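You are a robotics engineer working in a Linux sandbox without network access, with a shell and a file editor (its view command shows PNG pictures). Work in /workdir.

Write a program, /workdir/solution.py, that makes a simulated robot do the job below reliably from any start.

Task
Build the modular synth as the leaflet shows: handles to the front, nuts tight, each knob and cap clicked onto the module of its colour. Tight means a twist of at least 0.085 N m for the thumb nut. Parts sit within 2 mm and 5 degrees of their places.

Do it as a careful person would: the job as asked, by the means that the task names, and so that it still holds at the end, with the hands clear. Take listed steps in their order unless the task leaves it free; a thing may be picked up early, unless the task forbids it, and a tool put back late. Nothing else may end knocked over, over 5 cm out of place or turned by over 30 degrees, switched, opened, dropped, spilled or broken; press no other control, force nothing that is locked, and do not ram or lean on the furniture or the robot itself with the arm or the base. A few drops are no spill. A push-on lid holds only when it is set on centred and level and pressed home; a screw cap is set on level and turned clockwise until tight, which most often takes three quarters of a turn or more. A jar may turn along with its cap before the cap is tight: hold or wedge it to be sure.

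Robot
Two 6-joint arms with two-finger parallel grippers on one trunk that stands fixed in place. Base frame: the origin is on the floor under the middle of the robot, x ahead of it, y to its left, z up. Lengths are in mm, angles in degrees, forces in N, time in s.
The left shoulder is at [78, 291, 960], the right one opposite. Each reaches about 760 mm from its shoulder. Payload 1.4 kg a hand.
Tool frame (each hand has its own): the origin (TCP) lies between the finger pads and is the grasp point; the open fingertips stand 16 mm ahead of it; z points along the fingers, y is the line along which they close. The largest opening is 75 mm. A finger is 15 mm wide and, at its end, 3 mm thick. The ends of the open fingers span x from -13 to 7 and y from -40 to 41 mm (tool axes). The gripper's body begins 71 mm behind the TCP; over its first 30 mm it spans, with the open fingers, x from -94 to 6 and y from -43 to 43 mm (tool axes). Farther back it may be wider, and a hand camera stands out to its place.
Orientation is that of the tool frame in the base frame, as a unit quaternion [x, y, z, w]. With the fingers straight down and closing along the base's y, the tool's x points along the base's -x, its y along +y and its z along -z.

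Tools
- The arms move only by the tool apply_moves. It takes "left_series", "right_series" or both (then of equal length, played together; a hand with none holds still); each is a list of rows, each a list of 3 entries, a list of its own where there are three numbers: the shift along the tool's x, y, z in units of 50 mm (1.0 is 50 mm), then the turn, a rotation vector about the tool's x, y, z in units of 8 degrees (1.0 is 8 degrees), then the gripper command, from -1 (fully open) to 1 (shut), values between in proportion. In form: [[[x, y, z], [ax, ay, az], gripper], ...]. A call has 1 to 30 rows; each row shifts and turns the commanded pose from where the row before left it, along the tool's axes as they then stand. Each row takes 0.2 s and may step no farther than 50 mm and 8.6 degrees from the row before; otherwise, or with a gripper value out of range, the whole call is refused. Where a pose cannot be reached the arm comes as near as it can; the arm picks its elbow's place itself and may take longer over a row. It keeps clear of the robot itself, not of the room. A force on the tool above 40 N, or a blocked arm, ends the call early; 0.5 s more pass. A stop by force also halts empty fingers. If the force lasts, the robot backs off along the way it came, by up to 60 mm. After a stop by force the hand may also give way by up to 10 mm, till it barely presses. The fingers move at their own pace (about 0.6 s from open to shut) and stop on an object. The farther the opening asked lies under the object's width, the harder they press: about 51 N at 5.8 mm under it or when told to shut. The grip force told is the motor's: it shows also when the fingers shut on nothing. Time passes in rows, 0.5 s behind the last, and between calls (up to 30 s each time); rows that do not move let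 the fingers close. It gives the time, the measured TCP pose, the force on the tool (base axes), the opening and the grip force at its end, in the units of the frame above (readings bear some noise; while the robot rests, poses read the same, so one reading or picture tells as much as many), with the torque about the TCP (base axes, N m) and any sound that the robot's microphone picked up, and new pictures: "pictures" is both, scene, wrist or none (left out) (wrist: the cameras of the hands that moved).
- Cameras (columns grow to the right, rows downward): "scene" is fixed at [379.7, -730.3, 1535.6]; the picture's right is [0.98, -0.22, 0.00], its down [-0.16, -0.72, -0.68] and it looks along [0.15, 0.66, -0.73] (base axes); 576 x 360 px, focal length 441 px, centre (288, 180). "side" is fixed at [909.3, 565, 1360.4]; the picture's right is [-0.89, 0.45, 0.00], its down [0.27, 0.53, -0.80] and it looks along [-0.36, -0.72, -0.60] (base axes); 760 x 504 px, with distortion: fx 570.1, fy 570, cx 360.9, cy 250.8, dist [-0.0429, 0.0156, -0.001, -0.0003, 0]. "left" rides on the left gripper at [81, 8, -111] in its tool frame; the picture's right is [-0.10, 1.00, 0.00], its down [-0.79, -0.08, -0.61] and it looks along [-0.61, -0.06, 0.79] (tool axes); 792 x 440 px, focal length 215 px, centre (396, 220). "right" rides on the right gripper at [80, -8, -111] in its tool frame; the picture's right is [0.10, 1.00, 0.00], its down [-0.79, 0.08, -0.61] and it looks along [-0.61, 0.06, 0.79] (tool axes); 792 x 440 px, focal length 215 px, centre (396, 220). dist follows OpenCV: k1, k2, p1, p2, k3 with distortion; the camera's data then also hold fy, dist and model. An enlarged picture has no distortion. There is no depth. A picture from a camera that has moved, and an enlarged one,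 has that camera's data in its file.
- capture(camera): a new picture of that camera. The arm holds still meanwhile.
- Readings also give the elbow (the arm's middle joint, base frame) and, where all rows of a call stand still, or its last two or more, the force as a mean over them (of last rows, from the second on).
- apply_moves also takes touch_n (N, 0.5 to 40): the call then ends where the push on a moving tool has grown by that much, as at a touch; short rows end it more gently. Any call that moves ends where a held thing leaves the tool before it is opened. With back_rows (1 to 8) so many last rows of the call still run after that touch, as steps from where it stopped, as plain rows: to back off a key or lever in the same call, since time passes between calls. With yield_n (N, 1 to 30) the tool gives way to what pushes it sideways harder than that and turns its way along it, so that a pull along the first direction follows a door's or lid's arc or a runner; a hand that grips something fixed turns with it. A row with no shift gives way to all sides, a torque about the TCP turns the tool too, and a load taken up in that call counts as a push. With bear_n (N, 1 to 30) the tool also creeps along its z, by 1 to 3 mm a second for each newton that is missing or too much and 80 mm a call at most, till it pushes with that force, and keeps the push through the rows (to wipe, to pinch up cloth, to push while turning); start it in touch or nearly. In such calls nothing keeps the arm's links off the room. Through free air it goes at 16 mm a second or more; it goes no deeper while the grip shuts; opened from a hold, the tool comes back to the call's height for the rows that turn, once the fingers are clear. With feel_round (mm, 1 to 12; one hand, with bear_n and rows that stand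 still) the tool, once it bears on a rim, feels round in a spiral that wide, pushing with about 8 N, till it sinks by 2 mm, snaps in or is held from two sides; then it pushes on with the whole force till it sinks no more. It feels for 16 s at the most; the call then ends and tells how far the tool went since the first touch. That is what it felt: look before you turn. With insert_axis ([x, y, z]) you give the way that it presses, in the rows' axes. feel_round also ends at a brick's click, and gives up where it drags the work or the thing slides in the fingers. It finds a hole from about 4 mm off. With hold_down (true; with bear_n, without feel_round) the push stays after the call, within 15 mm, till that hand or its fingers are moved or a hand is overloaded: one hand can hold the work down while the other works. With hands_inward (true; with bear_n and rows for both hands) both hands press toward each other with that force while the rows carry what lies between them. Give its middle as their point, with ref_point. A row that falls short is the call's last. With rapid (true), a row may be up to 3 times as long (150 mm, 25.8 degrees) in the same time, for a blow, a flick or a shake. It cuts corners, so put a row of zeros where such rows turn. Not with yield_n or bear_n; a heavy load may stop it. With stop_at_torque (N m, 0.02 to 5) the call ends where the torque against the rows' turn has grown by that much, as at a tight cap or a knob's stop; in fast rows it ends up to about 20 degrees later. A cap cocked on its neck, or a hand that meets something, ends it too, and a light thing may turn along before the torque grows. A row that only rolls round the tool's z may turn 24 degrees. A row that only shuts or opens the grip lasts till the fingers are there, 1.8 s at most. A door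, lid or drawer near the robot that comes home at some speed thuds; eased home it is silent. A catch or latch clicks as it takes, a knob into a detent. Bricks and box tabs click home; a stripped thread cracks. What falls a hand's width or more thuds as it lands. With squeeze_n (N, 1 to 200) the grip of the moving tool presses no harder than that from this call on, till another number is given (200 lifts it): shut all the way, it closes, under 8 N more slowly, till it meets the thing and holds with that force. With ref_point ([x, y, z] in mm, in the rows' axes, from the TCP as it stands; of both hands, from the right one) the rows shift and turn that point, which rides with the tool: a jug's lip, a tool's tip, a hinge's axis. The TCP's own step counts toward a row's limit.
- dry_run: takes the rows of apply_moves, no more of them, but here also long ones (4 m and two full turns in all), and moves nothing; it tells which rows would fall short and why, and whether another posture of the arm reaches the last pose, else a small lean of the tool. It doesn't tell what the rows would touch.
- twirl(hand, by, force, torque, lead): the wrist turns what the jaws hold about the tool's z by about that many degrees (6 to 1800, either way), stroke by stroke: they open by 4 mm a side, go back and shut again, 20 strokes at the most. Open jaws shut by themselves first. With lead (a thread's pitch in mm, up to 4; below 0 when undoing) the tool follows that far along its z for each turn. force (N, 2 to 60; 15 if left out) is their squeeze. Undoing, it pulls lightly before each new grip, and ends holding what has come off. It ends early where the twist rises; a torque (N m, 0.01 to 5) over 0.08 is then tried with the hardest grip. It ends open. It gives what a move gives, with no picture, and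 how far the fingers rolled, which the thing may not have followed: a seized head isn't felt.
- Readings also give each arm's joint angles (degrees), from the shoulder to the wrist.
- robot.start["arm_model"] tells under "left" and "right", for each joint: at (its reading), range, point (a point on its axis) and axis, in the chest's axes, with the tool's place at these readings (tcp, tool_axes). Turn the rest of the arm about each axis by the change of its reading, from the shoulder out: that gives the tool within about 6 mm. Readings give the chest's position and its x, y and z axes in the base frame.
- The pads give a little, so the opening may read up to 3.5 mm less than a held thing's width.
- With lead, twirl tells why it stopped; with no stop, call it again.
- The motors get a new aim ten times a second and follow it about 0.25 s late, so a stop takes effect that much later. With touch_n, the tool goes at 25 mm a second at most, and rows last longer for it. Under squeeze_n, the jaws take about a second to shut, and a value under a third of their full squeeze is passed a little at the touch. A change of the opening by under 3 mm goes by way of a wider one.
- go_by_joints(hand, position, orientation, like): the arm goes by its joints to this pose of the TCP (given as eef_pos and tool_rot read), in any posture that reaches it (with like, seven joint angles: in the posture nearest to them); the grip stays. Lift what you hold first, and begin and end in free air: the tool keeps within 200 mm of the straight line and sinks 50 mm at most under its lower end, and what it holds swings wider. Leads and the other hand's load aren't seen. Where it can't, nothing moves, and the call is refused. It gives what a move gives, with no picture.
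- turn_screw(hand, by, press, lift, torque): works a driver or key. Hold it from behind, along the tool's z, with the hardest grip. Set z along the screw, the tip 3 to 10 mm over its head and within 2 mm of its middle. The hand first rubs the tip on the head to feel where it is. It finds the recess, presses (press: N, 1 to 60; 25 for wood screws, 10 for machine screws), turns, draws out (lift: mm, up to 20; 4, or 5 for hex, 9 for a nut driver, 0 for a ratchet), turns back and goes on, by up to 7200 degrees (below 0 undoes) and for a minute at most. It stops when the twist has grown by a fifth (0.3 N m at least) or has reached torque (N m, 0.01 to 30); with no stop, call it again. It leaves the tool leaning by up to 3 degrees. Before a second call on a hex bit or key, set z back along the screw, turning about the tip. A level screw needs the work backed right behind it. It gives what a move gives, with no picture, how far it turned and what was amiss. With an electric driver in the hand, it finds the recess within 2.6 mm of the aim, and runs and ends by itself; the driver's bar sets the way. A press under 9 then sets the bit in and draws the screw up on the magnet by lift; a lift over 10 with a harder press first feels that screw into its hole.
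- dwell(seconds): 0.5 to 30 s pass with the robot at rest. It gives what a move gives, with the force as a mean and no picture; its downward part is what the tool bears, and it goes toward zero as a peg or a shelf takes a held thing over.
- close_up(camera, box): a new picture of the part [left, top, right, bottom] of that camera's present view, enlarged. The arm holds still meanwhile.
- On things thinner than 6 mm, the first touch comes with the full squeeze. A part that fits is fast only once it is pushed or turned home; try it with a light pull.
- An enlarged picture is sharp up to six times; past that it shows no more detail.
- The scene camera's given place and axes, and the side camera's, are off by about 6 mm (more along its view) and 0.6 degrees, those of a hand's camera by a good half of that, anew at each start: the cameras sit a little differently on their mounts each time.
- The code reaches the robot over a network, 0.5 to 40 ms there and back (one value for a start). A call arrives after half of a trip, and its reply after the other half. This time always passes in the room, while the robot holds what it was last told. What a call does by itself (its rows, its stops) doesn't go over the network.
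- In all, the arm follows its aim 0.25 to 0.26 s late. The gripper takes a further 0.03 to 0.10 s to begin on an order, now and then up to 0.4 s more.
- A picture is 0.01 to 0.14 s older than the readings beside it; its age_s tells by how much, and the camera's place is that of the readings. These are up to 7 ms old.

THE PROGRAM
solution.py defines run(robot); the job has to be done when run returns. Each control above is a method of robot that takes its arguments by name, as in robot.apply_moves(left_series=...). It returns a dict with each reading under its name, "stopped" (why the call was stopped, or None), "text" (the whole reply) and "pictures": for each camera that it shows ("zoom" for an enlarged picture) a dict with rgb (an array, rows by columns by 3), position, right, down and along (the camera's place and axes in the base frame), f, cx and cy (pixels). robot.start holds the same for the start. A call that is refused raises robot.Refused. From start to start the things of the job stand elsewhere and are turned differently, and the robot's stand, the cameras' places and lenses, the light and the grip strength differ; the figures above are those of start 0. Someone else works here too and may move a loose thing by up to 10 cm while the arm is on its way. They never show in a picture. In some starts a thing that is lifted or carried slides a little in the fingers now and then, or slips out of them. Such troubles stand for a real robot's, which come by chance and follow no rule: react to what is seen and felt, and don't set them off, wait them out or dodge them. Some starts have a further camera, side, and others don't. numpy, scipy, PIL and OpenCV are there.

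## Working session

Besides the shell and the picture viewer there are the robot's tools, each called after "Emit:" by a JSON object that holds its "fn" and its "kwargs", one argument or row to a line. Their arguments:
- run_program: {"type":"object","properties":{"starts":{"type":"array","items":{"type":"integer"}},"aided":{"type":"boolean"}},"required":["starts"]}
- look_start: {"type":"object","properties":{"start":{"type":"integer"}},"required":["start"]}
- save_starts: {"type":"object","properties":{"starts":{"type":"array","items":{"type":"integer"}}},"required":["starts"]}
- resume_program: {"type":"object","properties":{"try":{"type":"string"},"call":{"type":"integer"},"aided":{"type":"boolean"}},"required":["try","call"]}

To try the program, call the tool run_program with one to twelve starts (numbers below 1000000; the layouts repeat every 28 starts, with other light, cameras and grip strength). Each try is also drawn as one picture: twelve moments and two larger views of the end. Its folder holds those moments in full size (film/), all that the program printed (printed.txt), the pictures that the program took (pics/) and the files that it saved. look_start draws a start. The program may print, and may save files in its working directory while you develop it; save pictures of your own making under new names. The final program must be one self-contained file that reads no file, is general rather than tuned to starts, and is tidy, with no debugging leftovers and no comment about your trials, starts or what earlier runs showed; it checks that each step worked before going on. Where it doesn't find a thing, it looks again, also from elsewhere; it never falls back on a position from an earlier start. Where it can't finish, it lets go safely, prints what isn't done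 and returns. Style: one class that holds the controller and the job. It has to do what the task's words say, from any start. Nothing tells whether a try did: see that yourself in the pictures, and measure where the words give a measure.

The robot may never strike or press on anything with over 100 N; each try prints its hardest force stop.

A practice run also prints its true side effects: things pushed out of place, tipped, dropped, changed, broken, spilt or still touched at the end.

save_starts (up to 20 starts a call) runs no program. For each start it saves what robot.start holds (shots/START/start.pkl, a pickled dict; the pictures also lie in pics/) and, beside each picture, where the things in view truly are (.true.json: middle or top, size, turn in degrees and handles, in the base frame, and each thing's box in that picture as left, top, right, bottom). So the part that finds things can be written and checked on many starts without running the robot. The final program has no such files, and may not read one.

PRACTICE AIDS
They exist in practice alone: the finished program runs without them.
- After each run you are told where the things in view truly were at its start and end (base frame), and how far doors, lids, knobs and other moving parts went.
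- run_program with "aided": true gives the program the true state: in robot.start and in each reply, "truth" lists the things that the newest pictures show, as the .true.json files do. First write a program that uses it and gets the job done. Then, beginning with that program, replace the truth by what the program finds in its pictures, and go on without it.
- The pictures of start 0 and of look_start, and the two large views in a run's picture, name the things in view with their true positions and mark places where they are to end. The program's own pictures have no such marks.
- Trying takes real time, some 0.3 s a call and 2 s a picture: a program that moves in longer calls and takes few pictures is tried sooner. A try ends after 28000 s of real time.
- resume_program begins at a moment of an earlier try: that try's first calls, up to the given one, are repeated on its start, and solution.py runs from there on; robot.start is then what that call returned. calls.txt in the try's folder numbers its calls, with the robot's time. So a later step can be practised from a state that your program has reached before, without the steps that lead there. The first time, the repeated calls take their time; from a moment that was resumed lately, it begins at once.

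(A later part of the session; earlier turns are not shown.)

```bash
cd /workdir; cat src/h_survey.py src/i_plan.py
```

```text
    # ------------------------------------------------------------ finding the things

    def survey(self, least=0, near=None):
        """Looks from one lookout after another till all things are found, and charts the free room."""
        tour = [(arm, self.station(arm, *lookout)) for first in range(0, len(LOOKOUTS), 2)
                for arm in self.arms[::-1 if first % 4 == 0 else 1] for lookout in LOOKOUTS[first:first + 2]]
        if near is not None:
            tour.sort(key=lambda stop: norm(stop[1][:3, 3] - near))
        for count, (arm, station) in enumerate(tour):
            if count >= least and len(self.known()) == len(self.kit) and self.best_look_at_wall:
                break
            arm.opening = 3
            self.travel(arm, station)
            self.look_around(arm, thorough=near is not None or count >= 6)
        self.chart_room()

    def look_around(self, arm, thorough):
        """Checks the things in view and seeks the missing ones; if thorough, also as they may lie after a fall."""
        view = self.wide_view(arm)
        for thing in sorted(self.known(), key=lambda thing: norm(self.seen_from(arm, thing)[:3, 3])):
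            if thing.parent is self.table and not thing.kind.small and self.in_sight(arm, thing):
                if not self.follow(arm, thing):
                    thing.parent = self.lost
        for thing in self.kit[::-1]:
            if not thing.kind.small and self.missing(thing):
                found = any(self.recognise_large(arm, thing, pose) for pose in self.likely_poses(arm, view, thing, 0))
                if thorough and not found and thing is not self.case:
                    any(self.recognise_askew(arm, thing, pose)
                        for height in (15, 45) for pose in self.likely_poses(arm, view, thing, height))
        if self.placed(self.case) and not self.mounted(self.case):
            self.read_lettering(arm)

        for layer, height in enumerate(LAYERS):
            shades, seen = self.from_above(arm, view, height)
            self.seen_free[layer] |= seen & tinted(shades, "wood")
            if not height:
                self.wood_votes += seen * np.where(tinted(shades, "wood"), 1, -1)
        for spot in self.spots_on_table(arm, view) + (self.spots_on_synth(arm, view) if thorough else []):
            self.recognise_small(arm, spot, thorough)

    def wide_view(self, arm):
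        """A whole picture, with the part that the hand leaves open and the colour of the table's wood."""
        view = view_of(self.robot.capture(camera=arm.hand)["pictures"][arm.hand])
        rays = np.dstack([(np.dstack(np.meshgrid(*map(np.arange, view.size))) - view.centre) / view.f,
                          np.ones(view.size[::-1])])
        view.open = unblocked(400 * rays.reshape(-1, 3), self.hand_blockers(arm, 2)).reshape(rays.shape[:2])
        view.wood = 0.0
        shades, seen = self.from_above(arm, view, 0)
        red, green, blue = np.moveaxis(shades, -1, 0)
        view.wood = np.median(shades[seen & (abs(GRID[..., 0] - 520) < 110) & (red > green + 0.1) & (green > blue + 0.1)], 0)
        return view

    def spots_on_table(self, arm, view):
        shades, seen = self.from_above(arm, view, 9)
        halo = disc(30) - np.pad(disc(22), 4)
        on_wood = cv2.filter2D((seen & tinted(shades, "wood")).astype(np.float32), -1, halo / halo.sum()) > 0.45
        near = norm(GRID[..., :2] - self.where(arm.camera)[:2, 3], axis=2) < 330
        return spots_in(shades, seen & on_wood & near & ~grown(self.covered(), 4))

    def spots_on_synth(self, arm, view):
        shades, seen = self.from_above(arm, view, RAIL_TOP + PANEL + 9)
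        panels = self.heights_of(self.known()) > self.table.local[2, 3] + RAIL_TOP
        return [spot + (RAIL_TOP + PANEL) * UP for spot in spots_in(shades, seen & panels)]

    def from_above(self, arm, view, height):
        """The shades in which a view shows the cells at a height, and which cells it shows."""
        points = carry(inv(self.where(arm.camera)) @ up(self.where(self.table), height), GRID)
        places = pixels(view, points)
        seen = in_view(view, points) & (sample(view.open.astype(np.float32), places) > 0.99)
        return np.log(sample(view.rgb, places).astype(np.float32) + 12) - view.wood, seen

    def in_sight(self, arm, thing):
        points = carry(self.seen_from(arm, thing), thing.kind.cloud)
        shown = in_view(arm.lens, points) & unblocked(points, self.hand_blockers(arm, 2))
        return shown.mean() > 0.7 and norm(points.mean(0)) < 560

    def covered(self, but=None):
        return self.heights_of(self.known(but)) > self.table.local[2, 3] + 1.2

    def likely_poses(self, arm, view, thing, height):
        """Where patches of colour suggest that a thing stands, by its own face or those of the large parts on it."""
        for marker, local in [(part, part.local) for part in self.mounted(thing)[:3][::-1]] + [(thing, np.eye(4))]:
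            shades, seen = self.from_above(arm, view, height + local[2, 3] + marker.kind.face[2])
            for pose in patches_in(np.where(seen, tinted(shades, marker.kind.tint), 0.4), *marker.kind.face[:2]):
                turn = 180 * (abs(wrap(yaw_of(pose) - yaw_of(thing.local @ local))) > 90)
                yield pose @ level(z=height, yaw=turn) @ inv(level(*local[:2, 3], 0, yaw_of(local)))

    def recognise_large(self, arm, thing, pose):
        """Checks a close-up for the thing at about this pose, and for a module either way round."""
        fits, before = [], (thing.parent, thing.local)
        for turn in (0, 180) if "module" in thing.name else (0,):
            self.attach(thing, self.table, pose @ level(yaw=turn), ANYWHERE)
            if self.in_sight(arm, thing):
                fits.append((thing.local, self.match(arm, thing, most=(thing.shape.size / 5, 4))))
        fits.sort(key=lambda pair: -pair[1].share)
        shares = [fit.share for _, fit in fits] + [0]
        if fits and fits[0][1].good and shares[0] > shares[1] + 0.08:
            self.attach(thing, self.table, fits[0][0], ANYWHERE)
            self.believe(arm, thing, fits[0][1])
        else:
            self.attach(thing, *before, np.zeros(6))
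        return self.placed(thing)

    def recognise_askew(self, arm, thing, pose):
        """Checks a close-up for a large part that lies on other things, near a pose but at any tilt."""
        before = thing.parent, thing.local
        self.attach(thing, self.table, pose, np.full(6, 30))
        if self.in_sight(arm, thing):
            guess, _, spread = self.expect(arm, thing)
            view, blockers = self.close_up(arm, carry(guess, thing.shape.corners), 35), self.blockers(arm, [thing])
            found = locate_askew(view, thing.shape, guess, inv(spread), blockers[:3], blockers)
            self.attach(thing, self.table, inv(self.seen_from(arm, self.table)) @ found, np.full(6, 2.5))
            fit = self.match(arm, thing)
            if fit.good and fit.share > 0.7 and fit.seen > 200:
                self.attach(thing, self.table, inv(self.seen_from(arm, self.table)) @ fit.pose, np.full(6, 8))
                self.believe(arm, thing, fit)
                return True
        self.attach(thing, *before, np.zeros(6))
        return False

    def read_lettering(self, arm):
        """Turns the case's frame round if need be: of its two long walls only the front one bears lettering."""
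        for turn in (0, 180):
            wall = self.seen_from(arm, self.case) @ level(yaw=turn)
            points = carry(wall, LETTERING)
            sharpness = arm.lens.f * wall[:3, 0] @ points[0] / norm(points[0]) ** 2
            shown = in_view(arm.lens, points) & unblocked(points, self.blockers(arm, [self.case]))
            if sharpness > max(0.12, self.best_look_at_wall) and shown.all():
                self.best_look_at_wall = sharpness
                view = self.close_up(arm, points, 4)
                dark, bright = np.percentile(sample(view.smooth, pixels(view, points)[None]).mean(-1), [15, 90])
                if (bright + 12 > 1.5 * (dark + 12)) != (turn == 0):
                    self.attach(self.case, self.table, self.case.local @ level(yaw=180), [2, 2, 0.2, 0.1, 0.1, 1])
                    self.measure(arm, self.case)
                return

    def recognise_small(self, arm, spot, thorough):
        """Checks a close-up of a spot for each small part that is still missing; if thorough, in any posture."""
        missing = {thing.name: thing for thing in self.kit if thing.kind.small and self.missing(thing)}
        ground = self.seen_from(arm, self.table) @ frame(spot)
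        others = [(thing.shape, self.seen_from(arm, thing), 0) for thing in self.known() if thing.kind.small or not spot[2]]
        if not missing or not unblocked(carry(ground, [9 * UP]), others).all():
            return
        view = self.close_up(arm, carry(ground, [9 * UP]), 25)
        shades = np.log(view.smooth + 12)
        shades -= np.median(sample(shades, pixels(view, carry(ground, np.c_[ring(0, 0, 32, 90), np.zeros(90)]))[None]), 1)
        fits = []
        for thing in missing.values():
            for kind in [KINDS[thing.name], *TIPPED[thing.name] * thorough]:
                if spot[2] or tint_share(view, shades, kind, ground) > 0.15:
                    self.suppose(thing, kind, frame(spot))
                    fit = self.match(arm, thing, [view], most=(9, 180 / len(kind.spins)))
                    if fit.good and fit.share > 0.72 and (spot[2] or tint_share(view, shades, kind, fit.pose) > 0.45):
                        fits.append((fit, thing, kind))
            thing.parent = None
        fits.sort(key=lambda entry: -entry[0].share)
        if fits and all(other.share < fits[0][0].share - 0.03 for other, _, _ in fits[1:]):
            fit, thing, kind = fits[0]
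            if unblocked(carry(fit.pose, [9 * UP]), others).all():
                pose = inv(self.seen_from(arm, self.table)) @ fit.pose
                self.suppose(thing, kind, level(*pose[:2, 3], spot[2], yaw_of(pose)))
                self.believe(arm, thing, fit)

    def suppose(self, thing, kind, pose):
        """Takes a small part to lie in a posture somewhere near a pose, on the table or higher up on the synth."""
        thing.kind, thing.shape = kind, kind.shape
        self.attach(thing, self.table, pose, ANYWHERE)
        if pose[2, 3]:
            self.hand_over(thing, self.case, ANYWHERE + 2 * LOOSE)

    def chart_room(self):
        """Charts the table's top, its bare part, and how high what else stands on it may be."""
        self.top = behind_edge(np.sign(self.wood_votes))
        self.seen_free[0] |= grown(self.covered(), 8)
        self.bare = self.top & ~without_specks(~self.seen_free[0], 2)
        heights = np.append(LAYERS, 220)[np.cumprod(~self.seen_free, 0).sum(0)] * ~self.bare * ~grown(~self.top, 6)
        self.clutter = (self.table.local[2, 3] + without_specks(heights, 4)).astype(np.float32)

    # ------------------------------------------------------------ planning

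    def heights_of(self, things):
        """The heights of the table, of some things on it and of the robot's trunk."""
        heights = TRUNK + np.float32(self.table.local[2, 3])
        solids = [solid for thing in things for solid in moved(thing.shape.solids, self.where(thing))]
        for solid in sorted(solids, key=lambda solid: solid.corners[:, 2].max()):
            fill(heights, solid.corners, solid.corners[:, 2].max())
        return heights

    def terrain(self, but=None):
        return self.heights_of(thing for thing in self.kit if thing.parent and thing is not but)

    def strain(self, arm, tools):
        """How badly tool poses suit fine work: a stretched arm and a leaning hand steer poorly."""
        strain = ((np.degrees(np.arccos(np.clip(-tools[..., 2, 2], -1, 1))) - 11) / 12) ** 2
        for height in (45, 0):
            angles = self.angles_for(arm, up(tools.reshape(-1, 4, 4), height)).reshape(*strain.shape, 6)
            strain = np.where(((angles > LOWEST_JOINTS + 2) & (angles < HIGHEST_JOINTS - 2)).all(-1), strain, np.inf)
        return strain + (np.maximum(60 - angles[..., 2], 0) / 9) ** 2 + (angles[..., 5] / 130) ** 2

    def crowding(self, tools, strain, width, terrain):
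        """Adds to the strain of tool poses for what the open hand comes close to."""
        cloud, reached = hand_cloud(round(width + SPARE)), np.isfinite(strain)
        tips = cloud[cloud[:, 2] > -50]
        roomy = grown(np.maximum(terrain, self.clutter), 8)
        close = np.minimum(headroom(roomy, tools[reached], tips), headroom(roomy, tools[reached], cloud[cloud[:, 2] <= -50]) - 12)
        costs = strain.copy()
        costs[reached] += np.where(headroom(terrain, tools[reached], cloud) < -1.5, np.inf, np.clip(-close / 5, 0, 12))
        return costs

    def grip_costs(self, thing, poses, care, terrain=None):
        """The cost of holding a thing at poses, by pose, spin of the thing, arm and grip."""
        tools = poses[:, None, None] @ thing.kind.spins[:, None] @ np.array([grip.pose for grip in thing.kind.grips])
        widths = np.array([grip.width for grip in thing.kind.grips])
        costs = [care * self.strain(arm, tools) for arm in self.arms]
        if terrain is not None:
            for cost, width in product(costs, set(widths)):
                cost[..., widths == width] = self.crowding(tools[:, :, widths == width], cost[..., widths == width], width, terrain)
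        return np.stack(costs, 2)

    def free_rests(self, thing, taken):
        """Poses at which a thing could stand on the bare table, clear of the cells that are taken."""
        free = self.bare & ~grown(~self.top, 12) & ~taken
        room = CELL * cv2.distanceTransform(free.astype(np.uint8), cv2.DIST_L2, 5)
        places = GRID[::6, ::6][((room > 18) & (GRID[..., 0] < 650) & (abs(GRID[..., 1]) < 420))[::6, ::6]]
        turns = [level(yaw=yaw) for yaw in range(0, 360 // len(thing.kind.spins), 15)]
        rests = np.tile(turns, (len(places), 1, 1))
        rests[:, :3, 3] = np.repeat(places, len(turns), 0) + self.table.local[:3, 3]
        rests = rests[chart_at(room, carry(rests, thing.kind.cloud[thing.kind.cloud[:, 2] < 1])).min(1) > 10]
        return self.chance.permutation(rests)[:40000 // len(thing.kind.grips) // len(thing.kind.spins)]

    def righting_rests(self, thing):
        """Poses from which a tipped part, when let go, settles a quarter turn nearer to upright."""
        rests = (self.free_rests(thing, grown(self.covered(but=thing), 15))[:, None] @ thing.kind.spins).reshape(-1, 4, 4)
        return self.chance.permutation(rests)[:200] @ thing.kind.righting

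    def plan(self, thing, seat, regrip=REGRIP, direct=True):
        """The next leg of the cheapest way to a seat: its cost, arm and grip, and a rest if it ends on the table.

        For a part that has tipped over, the way ends where it is given a quarter turn towards upright.
        """
        terrain = self.terrain(but=thing)
        taking = self.grip_costs(thing, self.where(thing)[None], 0.3, terrain)[0]
        goals = seat[None] if thing.kind.righting is None else self.righting_rests(thing)
        fitting = self.grip_costs(thing, goals, 1.0, terrain if direct else None).min((0, 1), initial=np.inf)
        costs, rests = (taking + fitting + (0 if direct else np.inf))[None], [None]
        if costs.min() > regrip + 1:
            poses = self.free_rests(thing, self.lane | self.covered(but=thing))
            terrain = np.maximum(terrain, self.lane * np.float32(self.table.local[2, 3] + RAIL_TOP))
            detours = sum(norm((poses - end)[:, :2, 3], axis=1) for end in (self.where(thing), seat)) / 1000
            resting, onward = self.grip_costs(thing, poses, 0.3, terrain).min(1) + detours[:, None, None], fitting
            for _ in range(3):
                by_rest = resting + regrip + (resting + onward).min((1, 2), keepdims=True)
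                onward = np.minimum(fitting, by_rest.min(0, initial=np.inf))
            costs, rests = np.concatenate([costs, taking + by_rest[:, None]]), [None, *poses]
        rest, spin, arm, grip = np.unravel_index(costs.argmin(), costs.shape)
        grip = thing.kind.grips[grip]
        return Record(cost=costs.min(), thing=thing, arm=self.arms[arm], rest=rests[rest],
                      grip=Record(pose=thing.kind.spins[spin] @ grip.pose, width=grip.width))

    def best_of(self, arm, poses):
        """Of poses for the held thing, in any of its spins, the one that suits the arm best, if any does."""
        poses = (poses[:, None] @ arm.held.kind.spins).reshape(-1, 4, 4)
        tools = poses @ inv(arm.held.local)
        costs = self.crowding(tools, self.strain(arm, tools), self.width(arm) - 8, self.terrain(but=arm.held))
        insist(np.isfinite(costs).any(), f"the {arm.held.name} can't be brought to its place as it is held")
        return poses[costs.argmin()]

    def lane_to(self, place):
        corners = np.vstack([carry(pose, self.case.shape.corners) for pose in (self.where(self.case), place)])
        return grown(footprint(corners), 8) | grown(footprint(carry(place, self.case.shape.corners)), 22)

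    def standing_in(self, cells):
        return [thing for thing in self.known(self.case) if thing.parent is self.table
                and cells[footprint(carry(self.where(thing), thing.shape.corners))].any()]

    def seat_in_case(self, step):
        return step.seat if step.host is self.case else self.step_for(step.host).seat @ step.seat

    def step_for(self, thing):
        return next(step for step in self.steps if step.name == thing.name)

    def plan_case(self):
        """Where the case is best worked on, for as little clearing as can be, and how to slide it there."""
        now = self.where(self.case)
        places = np.array([frame((x, y, now[2, 3]), now[:3, :3]) for x in range(390, 600, 8) for y in range(-200, 201, 20)])
        footing = ~grown(~self.top, 8) & ~without_specks(self.top & ~self.bare, 10)
        places = np.array([now, *places[chart_at(footing, carry(places, self.case.kind.cloud)).all(1)]])
        costs = np.zeros(len(places))
        for step in self.steps:
            if not step.done:
                fitting = self.grip_costs(self.named(step.name)[0], places @ self.seat_in_case(step), 1.0).min((1, 3))
                costs += np.minimum(fitting, fitting.min(1, keepdims=True) + REGRIP).mean(1).clip(0, 100)
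        plans = [Record(cost=costs[0] - REGRIP, place=now, arm=None)]
        for index in 1 + np.argsort(costs[1:])[:0 if len(self.mounted(self.case)) > 1 else 40]:
            sliding = self.grip_costs(self.case, np.array([now, places[index]]), 0.3).sum(0)[0]
            arm, grip = np.unravel_index(sliding.argmin(), sliding.shape)
            clearing = sum(REGRIP * (1 if thing.kind.small else 2) for thing in self.standing_in(self.lane_to(places[index])))
            plans.append(Record(cost=costs[index] + sliding.min() + clearing, place=places[index], arm=self.arms[arm],
                                grip=self.case.kind.grips[grip]))
        return min(plans, key=lambda plan: plan.cost)

    def plan_strokes(self, nut):
        """The arm and the run of grips, each one spin further clockwise, with which to turn a nut."""
        costs = self.grip_costs(nut, self.where(nut)[None], 1.0, self.terrain(but=nut))[0]
        worst = np.maximum.accumulate([np.roll(costs, -k, 0) for k in range(11)])[2:]
        worst += 40 / np.arange(2, 11).reshape(-1, 1, 1, 1)
        insist(np.isfinite(worst).any(), "no hand can turn the nut where it is")
        length, first, arm, grip = np.unravel_index(worst.argmin(), worst.shape)
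        return self.arms[arm], np.roll(nut.kind.spins, -first, 0)[:length + 3] @ nut.kind.grips[grip].pose
```

```bash
cd /workdir; cat src/j_hands.py src/k_job.py src/debug.py
```

```text
    # ------------------------------------------------------------ handling

    def hover(self, arm, thing, tool, height, within):
        """Steers by sight to a height over a tool pose that is given in a thing's frame."""
        for count in range(6):
            self.move(arm, [up(self.where(thing) @ tool, height)], pace=6, lead=0.7 if count else 1)
            insist(self.push(arm) < 3 * TOUCH, f"something is in the way to the {thing.name}")
            self.track(arm, thing)
            miss = gap(up(self.where(thing) @ tool, height), self.where(arm.tool))
            if max(norm(miss[:2]) / within, abs(miss[2]) / 2.2) < max(1, count / 2.5):
                return
        raise RuntimeError(f"the hand doesn't get to the {thing.name}")

    def lower(self, arm, goal, height):
        """Steps down from a height over a goal till something bears the tool; tells the height that it got to."""
        while True:
            self.move(arm, [up(goal, height)], pace=2, rest=0)
            reached = self.where(arm.tool)[2, 3] - goal[2, 3]
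            if self.push(arm) > TOUCH + 2 * (reached > 1.5) or height < -7:
                return reached
            height -= 1.5 if self.push(arm) > TOUCH - 1 else 3

    def press(self, arm, force):
        self.send(arm, np.linspace(arm.aim, arm.angles + force * lead_to_press(arm.angles), 4)[1:], rest=1)

    def straddle(self, arm, thing, grip):
        """Brings the open fingers round a thing."""
        arm.opening = grip.width + SPARE
        self.travel(arm, up(self.where(thing) @ grip.pose, 42))
        self.loosen(self.footing(thing), 1.5 * SLIDE)
        self.track(arm, thing)
        self.hover(arm, thing, grip.pose, 17, within=2.5)
        self.hover(arm, thing, grip.pose, 1, within=1.8)

    def grasp(self, arm, thing, grip):
        self.straddle(arm, thing, grip)
        self.jaws(arm, 0)
        insist(-4 < self.width(arm) - grip.width < 3, f"the fingers didn't close on the {thing.name}")
        self.hand_over(thing, arm.tool, [0.7, 2, 0.7, 1, 1, 2])

    def pick(self, plan):
        self.grasp(plan.arm, plan.thing, plan.grip)
        plan.arm.held = plan.thing
        self.rise(plan.arm, 14)
        self.track(plan.arm, plan.thing)

    def let_go(self, arm, height=28):
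        """Eases off, opens and lifts the hand clear."""
        self.send(arm, [arm.angles])
        arm.held = None
        self.jaws(arm, self.width(arm) + 7)
        self.rise(arm, height - 10, pace=4)
        arm.opening = min(arm.opening + 20, 75)
        self.rise(arm, 10)

    def leave_on_table(self, arm, thing):
        pose = self.where(thing)
        self.attach(thing, self.table, level(*pose[:2, 3], 0, yaw_of(pose)), [2, 2, 0.2, 0.1, 0.1, 2])
        self.let_go(arm)

    def set_down(self, arm, rests):
        """Stands the held thing on the table, at the best of some rests."""
        thing = arm.held
        rest = self.best_of(arm, rests)
        self.travel(arm, up(rest @ inv(thing.local), 25))
        height = 4 if self.follow(arm, thing) else 20
        self.move(arm, [up(rest @ inv(thing.local), height + 4)], pace=6, rest=0)
        self.lower(arm, rest @ inv(thing.local), height - 3)
        self.leave_on_table(arm, thing)

    def shift(self, plan):
        self.pick(plan)
        self.set_down(plan.arm, plan.rest[None])
        self.track(plan.arm, plan.thing)

    def fetch(self, step):
        """Gets a part for a step into a hand that can fit it, by way of the table if need be; tells the arm."""
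        seat = self.where(step.host) @ step.seat
        parts = [part for part in self.named(step.name) if self.placed(part) and all(part is not s.part for s in self.steps)]
        parts = [part for part in parts if part.parent.kind] or parts  # one that lies on the synth may be in the way
        insist(parts, f"no {step.name} is found")
        for count in range(6):
            plan = min((self.plan(part, seat, REGRIP * 1.5 ** count) for part in parts), key=lambda plan: plan.cost)
            insist(np.isfinite(plan.cost), f"no hand can bring the {step.name} to its seat")
            if plan.rest is None:
                self.pick(plan)
                return plan.arm
            self.shift(plan)
        raise RuntimeError(f"no good grip on the {step.name} is found")

    def misfit(self, part, step):
        """How far a part is beside its seat, and how far above it, at its worst end."""
        pose = inv(self.where(step.host) @ step.seat) @ self.where(part)
        pose = min(pose @ part.kind.spins, key=lambda pose: abs(yaw_of(pose)))
        ends = np.outer([-0.45, 0.45], np.diag(part.kind.face)[np.argmax(part.kind.face)]) * (not part.kind.round)
        offsets = carry(pose, ends) - ends
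        return np.array([norm(offsets[:, :2], axis=1).max(), offsets[:, 2].max()])

    def on_seat(self, part, step):
        """Whether a part has gone onto its pins, stud or shaft, though perhaps not all the way."""
        beside, above = self.misfit(part, step)
        return beside < 2.2 and above < (6 if part.kind.small else 4.3)

    def insert(self, arm, step):
        """Lowers the held part onto its seat. Where it lands on a rim, it is lifted and aimed anew."""
        part, host, entry = arm.held, step.host, arm.held.kind.entry
        seat = inv(self.where(host)) @ self.best_of(arm, (self.where(host) @ step.seat)[None])
        self.travel(arm, up(self.where(host) @ seat @ inv(part.local), 32 if part.kind.small else 48))
        self.loosen(self.case, SLIDE)
        self.track(arm, host, part)
        if host is not self.case:
            self.loosen(host, SEATED)
            self.measure(arm, host)
        bias = np.zeros(3)
        for count in range(8):
            if not part.kind.small and not count:
                self.hover(arm, host, seat @ inv(part.local), entry + 24, within=2.5)
            self.hover(arm, host, seat @ inv(part.local), entry + 5, within=1.0)
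            self.track(arm, part)
            goal = frame(bias) @ self.where(host) @ seat @ inv(part.local)
            self.lower(arm, goal, entry - 1)
            if not self.snapped():
                self.track(arm, host, part)
            if self.snapped() or self.on_seat(part, step):
                step.part, arm.held = part, None
                if part.kind.small and not self.snapped():
                    return self.hand_over(part, host, LOOSE)
                return self.attach(part, host, seat, SEATED)
            miss = gap(self.where(part), self.where(host) @ seat)[:2]
            bias[:2] = np.clip(0.7 * bias[:2] - 0.5 * miss + self.chance.normal(0, 0.08 * count, 2), -2, 2)
            self.move(arm, [up(self.where(arm.tool), 7), up(goal, entry + 14)], pace=3)
            self.track(arm, host, part)
        raise RuntimeError(f"the {part.name} doesn't go onto its seat")

    def snapped(self):
        return self.heard.rfind("snap") > self.heard.rfind("pop")

    def click(self, arm):
        """Presses a knob or a cap, harder and harder, till it snaps home."""
        for force in (10, 14, 19, 25, 31):
            if not self.snapped():
                self.press(arm, force)

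    def start_thread(self, arm, nut):
        """Turns a nut that has just been set on its stud as far as the arm can follow."""
        place = self.where(nut)
        tools = up(place, -1.5) @ nut.kind.spins[1:9] @ inv(place) @ self.where(arm.tool)
        costs = self.crowding(tools, self.strain(arm, tools), 7, self.terrain(but=nut))
        count = np.cumprod(costs < 25).sum()
        if count:
            self.move(arm, tools[:count], pace=10)

    def stroke(self, arm, tools):
        """Spins a nut through tool poses, or till it resists; tells the twist that it took to run freely, if it did."""
        arm.opening = 0
        self.move(arm, tools[1:], pace=10, wait=1, squeeze_n=28, rapid=True, stop_at_torque=1.5 * TIGHT)
        friction = None if self.reading["stopped"] else self.twist(arm)
        self.wind_back(arm, tools)
        return friction

    def last_stroke(self, arm, tools, twist, squeeze):
        """Turns a nut in small steps till it bears a twist, and lets go under that load; tells whether it bore it.

        A stop by torque won't do for this: the hand then springs back, and may take the nut along.
        """
        self.jaws(arm, 0, squeeze)
        for tool in [tool for start, end in zip(tools, tools[1:]) for tool in between(start, end, 10, 3.1)]:
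            self.move(arm, [tool], pace=10, rest=0)
            if borne := self.twist(arm) > twist:
                break
        self.jaws(arm, 26)
        self.wind_back(arm, tools)
        return borne

    def wind_back(self, arm, tools):
        reached = norm(turn_of(inv(self.where(arm.tool)) @ tools[1:]), axis=1).argmin()
        arm.opening = 26
        self.move(arm, tools[reached::-1], pace=10, rest=0, wait=1, squeeze_n=200, rapid=True)

    def tighten(self, step):
        """Turns a nut, stroke by stroke, till it is down and bears well over the twist asked for; tells the arm."""
        nut = step.part
        arm, grips = self.plan_strokes(nut)
        self.straddle(arm, nut, Record(pose=grips[0], width=nut.kind.face[0]))
        self.inspect(arm, step)
        frictions = [0.1]
        for _ in range(11 * len(nut.kind.spins) // (len(grips) - 1)):
            friction = self.stroke(arm, self.where(nut) @ grips)
            self.loosen(nut, [0, 0, 0.5, 0, 0, 0])
            self.track(arm, nut)
            if friction is not None and friction < np.median(frictions) + TIGHT:
                frictions.append(friction)
                continue
            self.hover(arm, nut, grips[0], 0, within=1.8)
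            if self.last_stroke(arm, self.where(nut) @ grips, np.median(frictions) + 1.8 * TIGHT, 36):
                return arm
            self.track(arm, nut)
        raise RuntimeError("the nut doesn't get tight")

    # ------------------------------------------------------------ the steps

    def get_ready(self):
        for arm in self.arms:
            for lookout in LOOKOUTS:
                self.travel(arm, self.station(arm, *lookout))
                if self.find_fingers(arm):
                    break
        self.survey(least=4)

    def stow(self, thing, place):
        """Moves a thing out of the lane, to where it will be handy once the case stands at its place."""
        seat = min((place @ self.seat_in_case(step) for step in self.steps if step.name == thing.name),
                   key=lambda seat: norm(seat[:3, 3] - self.where(thing)[:3, 3]))
        plan = self.plan(thing, seat, direct=False)
        insist(np.isfinite(plan.cost), f"there is no room for the {thing.name}")
        self.shift(plan)

    def place_case(self):
        """Slides the case to where the hands can work on it, after clearing its way."""
        insist(self.placed(self.case), "the case is not found")
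        plan = self.plan_case()
        if plan.arm:
            self.lane = self.lane_to(plan.place)
            for thing in sorted(self.standing_in(self.lane), key=lambda thing: -thing.shape.size):
                self.stow(thing, plan.place)
            self.grasp(plan.arm, self.case, plan.grip)
            self.track(plan.arm, self.case)
            way = (plan.place - self.where(self.case))[:2, 3]
            way *= 1 + 20 / norm(way)  # the wrist gives way by so much
            self.move(plan.arm, [level(*way, 0.5) @ self.where(plan.arm.tool)], pace=6)
            self.follow(plan.arm, self.case)
            self.leave_on_table(plan.arm, self.case)
            self.lane = TRUNK < 0
            self.track(plan.arm, self.case)

    def mount(self, step):
        """Puts a part on its seat, makes it fast there and checks that it sits right."""
        insist(self.placed(self.case), "the case is not found")
        if not step.part:
            arm = self.fetch(step)
            self.heard = ""
            self.insert(arm, step)
            if step.name == "nut":
                self.start_thread(arm, step.part)
                self.let_go(arm)
        elif step.name != "nut":
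            arm = self.take_again(step.part)
        if step.name == "nut":
            arm = self.tighten(step)
        elif step.host is not self.case:
            self.click(arm)
        self.let_go(arm)
        if not self.snapped():
            self.inspect(arm, step)
            insist(step.host is self.case, f"the {step.name} hasn't clicked")
            insist(self.misfit(step.part, step)[1] < 2, f"the {step.name} is not home")
        step.done = True

    def take_again(self, part):
        """Grips a part that is on its seat but not home, and presses it; tells the arm."""
        plan = self.plan(part, self.where(part), regrip=np.inf)
        insist(np.isfinite(plan.cost), f"no hand reaches the {part.name}")
        self.straddle(plan.arm, part, plan.grip)
        self.jaws(plan.arm, 0)
        self.press(plan.arm, 7)
        return plan.arm

    def inspect(self, arm, step):
        part = step.part
        if not (self.find_on_host(arm, part) and self.on_seat(part, step)):
            self.unseat(part)
            raise RuntimeError(f"the {part.name} is not on its seat")

    def empty_hands(self):
        for arm in self.arms:
            if arm.held and self.width(arm) > 5:
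                self.rise(arm, 15)
                self.set_down(arm, self.free_rests(arm.held, self.covered(but=arm.held)))
            elif self.case.parent is arm.tool:
                self.leave_on_table(arm, self.case)
            elif not arm.parked:
                if arm.held:
                    arm.held.parent = None
                self.let_go(arm)

    def recover(self):
        self.lane = TRUNK < 0
        busy = min(self.arms, key=lambda arm: arm.parked)
        place = self.where(busy.tool)[:3, 3]
        self.loosen(busy.base, [2, 2, 2, 0.1, 0.1, 0.1])
        self.loosen(busy.joints, np.full(6, 0.3))
        self.empty_hands()
        self.survey(least=1, near=place)

    def attempt(self, action, *arguments):
        """Does a step; after a setback it takes stock and tries again. Tells whether the step is done."""
        for count in range(7):
            try:
                if count:
                    self.recover()
                action(*arguments)
                return True
            except (RuntimeError, self.robot.Refused) as trouble:
                print(f"Setback: {trouble}.")
        return False

    def withdraw(self):
        self.empty_hands()
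        for arm in self.arms:
            self.park(arm)

    def build(self):
        if self.attempt(self.get_ready) and self.attempt(self.place_case):
            all(step.done or self.attempt(self.mount, step) for step in self.steps)
        self.attempt(self.withdraw)
        left = [step.name for step in self.steps if not step.done]
        print("Not done: " + ", ".join(left) if left else "The synth is built.")

# ================= DEV ONLY
import pickle, traceback, time, os, sys, zlib, base64
np.set_printoptions(precision=2,suppress=True,linewidth=220)
_OUT=open('o.txt','w'); _LOGF=open('log.pkl','wb'); _N=[0]; _B=[None]; _T0=time.time(); _CALLS=[]; _NC=[0]
def say(*a):
    print(f"{_B[0].reading['clock']:.0f}" if _B[0] else '',*a,file=_OUT); _OUT.flush()
def p6(T): return np.r_[T[:3,3],turn_of(T)].round(1)
def hl(T): return f"{T[:3,3].round()} h{np.degrees(np.arctan2(-T[0,1],T[1,1])):.0f} l{-np.degrees(np.arcsin(np.clip(T[2,0],-1,1))):.0f}"
def _pack(v):
    return dict(png=cv2.imencode('.jpg',v.rgb,[cv2.IMWRITE_JPEG_QUALITY,92,cv2.IMWRITE_JPEG_SAMPLING_FACTOR,cv2.IMWRITE_JPEG_SAMPLING_FACTOR_444])[1],f=v.f,centre=v.centre)
def _log(**e):
    pickle.dump(e,_LOGF);_LOGF.flush();_N[0]+=1
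def _wrap(name,before=None,after=None):
    if not hasattr(SynthBuilder,name): return
    f=getattr(SynthBuilder,name)
    def g(self,*a,**k):
        _B[0]=self
        if before: before(self,*a,**k)
        r=f(self,*a,**k)
        if after: after(self,r,*a,**k)
        return r
    setattr(SynthBuilder,name,g)
def _match(self,fit,arm,thing,*a,**k):
    guess,_,S=self.expect(arm,thing);cam=self.where(arm.camera);st=gap(fit.pose,guess)
    say(f'  #{_N[0]}',arm.hand[0],thing.name,'' if fit.good else 'BAD',f'sh {fit.share:.2f} n {fit.seen:.0f} sur {np.sqrt(st@inv(S)@st):.1f}','d',gap(cam@fit.pose,cam@guess).round(1))
    views=[m[0] for m in fit.marks] or [_V[0]]
    _log(t=self.reading['clock'],hand=arm.hand,name=thing.name,views=[_pack(v) for v in views],marks=[(i,pixels(m[0],carry(fit.pose,m[1].points)).astype(np.float32),m[3]) for i,m in enumerate(fit.marks)],pose=fit.pose,guess=guess,S=S,cam=cam,tool=self.where(arm.tool),width=self.width(arm),share=fit.share,good=fit.good,held=arm.held is thing,angles=arm.angles,aim=arm.aim,
        others=[(o.name,self.where(o)) for o in self.known(thing)],table=self.table.local[2,3])
_wrap('match',after=_match)
_V=[None]
_wrap('close_up',after=lambda s,r,*a,**k:_V.__setitem__(0,r))
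def _fa(s,arm,view,height):
    if not hasattr(view,'logged'):
        view.logged=1;say(f'  #{_N[0]} wide',arm.hand)
        _log(hand=arm.hand,name='wide',views=[{**_pack(view),'png':cv2.imencode('.png',view.rgb)[1]}],marks=[],share=0,cam=s.where(arm.camera),table=s.table.local[2,3],open=np.packbits(view.open))
_wrap('from_above',_fa)
def _take(s,r,reply):
    if reply.get('stopped'): say('STOPPED',reply['stopped'])
    if reply.get('heard'): say('HEARD',reply['heard'])
_wrap('take',after=_take)
def _send(s,r,arm,*a,**k):
    h=arm.hand;R=s.reading
    _CALLS.append(dict(t=R['clock'],hand=h,aim=arm.aim.copy(),q=arm.angles.copy(),w=np.r_[R[h+'_contact_force'],R[h+'_torque']],width=R[h+'_grip_width'],tool=s.where(arm.tool)))
_wrap('send',after=_send)
def state(b,arm,tag=''):
    r=b.reading;h=arm.hand
    say(tag,h[0],hl(b.where(arm.tool)),'F',r[h+'_contact_force'],'Tz',r[h+'_torque'][2],'w',r[h+'_grip_width'],'elb',arm.angles[2].round())
def pic(b,arm,points,tag,margin=10):
    v=b.close_up(arm,carry(inv(b.where(arm.camera)),points),margin);say(f'  #{_N[0]} pic',tag)
    _log(hand=arm.hand,name=tag,views=[_pack(v)],marks=[],share=0)
def chart(b):
    z=b.table.local[2,3];im=np.dstack([np.clip(b.clutter-z,0,100)*2+55*(b.clutter>z+1),b.bare*90+b.lane*50,np.clip(b.terrain()-z,0,70)*2+100*b.covered()]).astype(np.uint8)[::-1,::-1]
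    say(f'  #{_N[0]} chart');_log(hand='',name='chart',views=[dict(png=cv2.imencode('.png',im)[1])],marks=[],share=0)
def checkpoint(b,*a,**k):
    for arm in b.arms: arm.lens.rgb=arm.lens.smooth=None;arm.tool.shape=None
    for t in b.kit: t.kind=t.shape=None
    open(f'ck{_NC[0]}.pkl','wb').write(zlib.compress(pickle.dumps({k:v for k,v in b.__dict__.items() if k!='robot'}),1))
    for t in b.kit: t.kind=KINDS[t.name];t.shape=t.kind.shape
    say('CHECKPOINT call',_NC[0],f'real {time.time()-_T0:.0f}')
def _survey(b,r,*a,**k):
    chart(b);say('SURVEY',[(t.name,*b.where(t)[:2,3].round().astype(int).tolist(),round(yaw_of(b.where(t)))) for t in b.known() if t.parent is b.table],'MISSING',[t.name for t in b.kit if b.missing(t)],'z',b.table.local[2,3].round(1))
_wrap('survey',after=_survey)
_wrap('read_lettering',after=lambda s,r,*a:say('  front',round(s.best_look_at_wall,2),round(yaw_of(s.case.local))))
_wrap('plan',after=lambda s,r,t,*a,**k:say('PLAN',t.name,s.where(t)[:2,3].round(),f'{r.cost:.1f}',r.arm.hand,hl(s.where(t)@r.grip.pose),'rest',None if r.rest is None else p6(r.rest)))
_wrap('plan_case',after=lambda s,r,*a:say('PLAN CASE',f'{r.cost:.1f}',p6(s.where(s.case)),'->',p6(r.place),r.arm and (r.arm.hand,hl(r.grip.pose))))
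_wrap('plan_strokes',after=lambda s,r,n:say('STROKES',r[0].hand,len(r[1]),hl(s.where(n)@r[1][0])))
_wrap('grasp',after=lambda s,r,arm,t,g:(state(s,arm,'grasped '+t.name),say('   in hand',gap(inv(t.local),g.pose).round(1))))
_wrap('lower',after=lambda s,r,arm,at,*a,**k:state(s,arm,f'lowered {r:.1f} {gap(s.where(arm.tool),at)[:2].round(1)}'))
_M=[0]
_wrap('last_stroke',lambda s,*a:_M.__setitem__(0,len(_CALLS)),lambda s,r,arm,tools,tw,*a:say('LAST',r,f'{tw:.2f}',' '.join(f"{yaw_of(c['tool']@inv(tools[0])):.1f}:{c['w'][5]*100:.0f}" for c in _CALLS[_M[0]:])))
_wrap('stroke',after=lambda s,r,arm,*a,**k:state(s,arm,f'stroke {_CALLS[-2]["w"][5]} {"T" if r is None else "-"} {hl(_CALLS[-2]["tool"]).split("]")[1]} w {_CALLS[-2]["width"]} z {[t.part for t in s.steps if t.part and not t.done][-1].local[2,3]-54:.1f} case {p6(s.case.local)[[0,1,5]]}'))
_wrap('press',after=lambda s,r,arm,*a,**k:state(s,arm,f'press {a}'))
_wrap('misfit',after=lambda s,r,*a,**k:say('   misfit',r.round(1)))
_wrap('mount',lambda s,step:(checkpoint(s),say('=== MOUNT',step.name,step.seat[:2,3])))
_wrap('place_case',lambda s:(checkpoint(s),say('=== CASE')))
class _Abort(Exception): pass
_SB=[0];MAX_SETBACKS=5;MAX_REAL=3600;_print=print
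def print(*a,**k):
    _print(*a,**k)
    if 'file' not in k and str(a[0]).startswith('Setback'):
        say('!!! SETBACK call',_NC[0],*a,[f.name for f in traceback.extract_tb(sys.exc_info()[2]) if f.name!='g']);_SB[0]+=1
        if _SB[0]>MAX_SETBACKS or time.time()-_T0>MAX_REAL: raise _Abort()
class _Robot:
    def __init__(s,r): s.r=r
    def __getattr__(s,n):
        v=getattr(s.r,n)
        if n in('start','Refused'): return v
        def f(*a,**k):
            _NC[0]+=1;return v(*a,**k)
        return f
def run(robot):
    try:
        if 'RESUME' in globals():
            b=SynthBuilder.__new__(SynthBuilder);b.__dict__.update(pickle.loads(zlib.decompress(base64.b64decode(RESUME))));b.robot=_Robot(robot);_NC[0]=RESUME_CALL
            for t in b.kit: t.kind=KINDS[t.name];t.shape=t.kind.shape
            SynthBuilder.get_ready=lambda s:None
            if any(s.done for s in b.steps) or RESUME_PLACED: SynthBuilder.place_case=lambda s:None
        else: b=SynthBuilder(_Robot(robot))
        _B[0]=b
        experiment(b) if 'experiment' in globals() else b.build()
    except _Abort: say('ABORT')
    except Exception:
        say(traceback.format_exc()); print(traceback.format_exc()[-600:])
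    finally:
        say('END calls',_NC[0],f'real {time.time()-_T0:.0f}');pickle.dump(_CALLS,open('calls.pkl','wb'))
```

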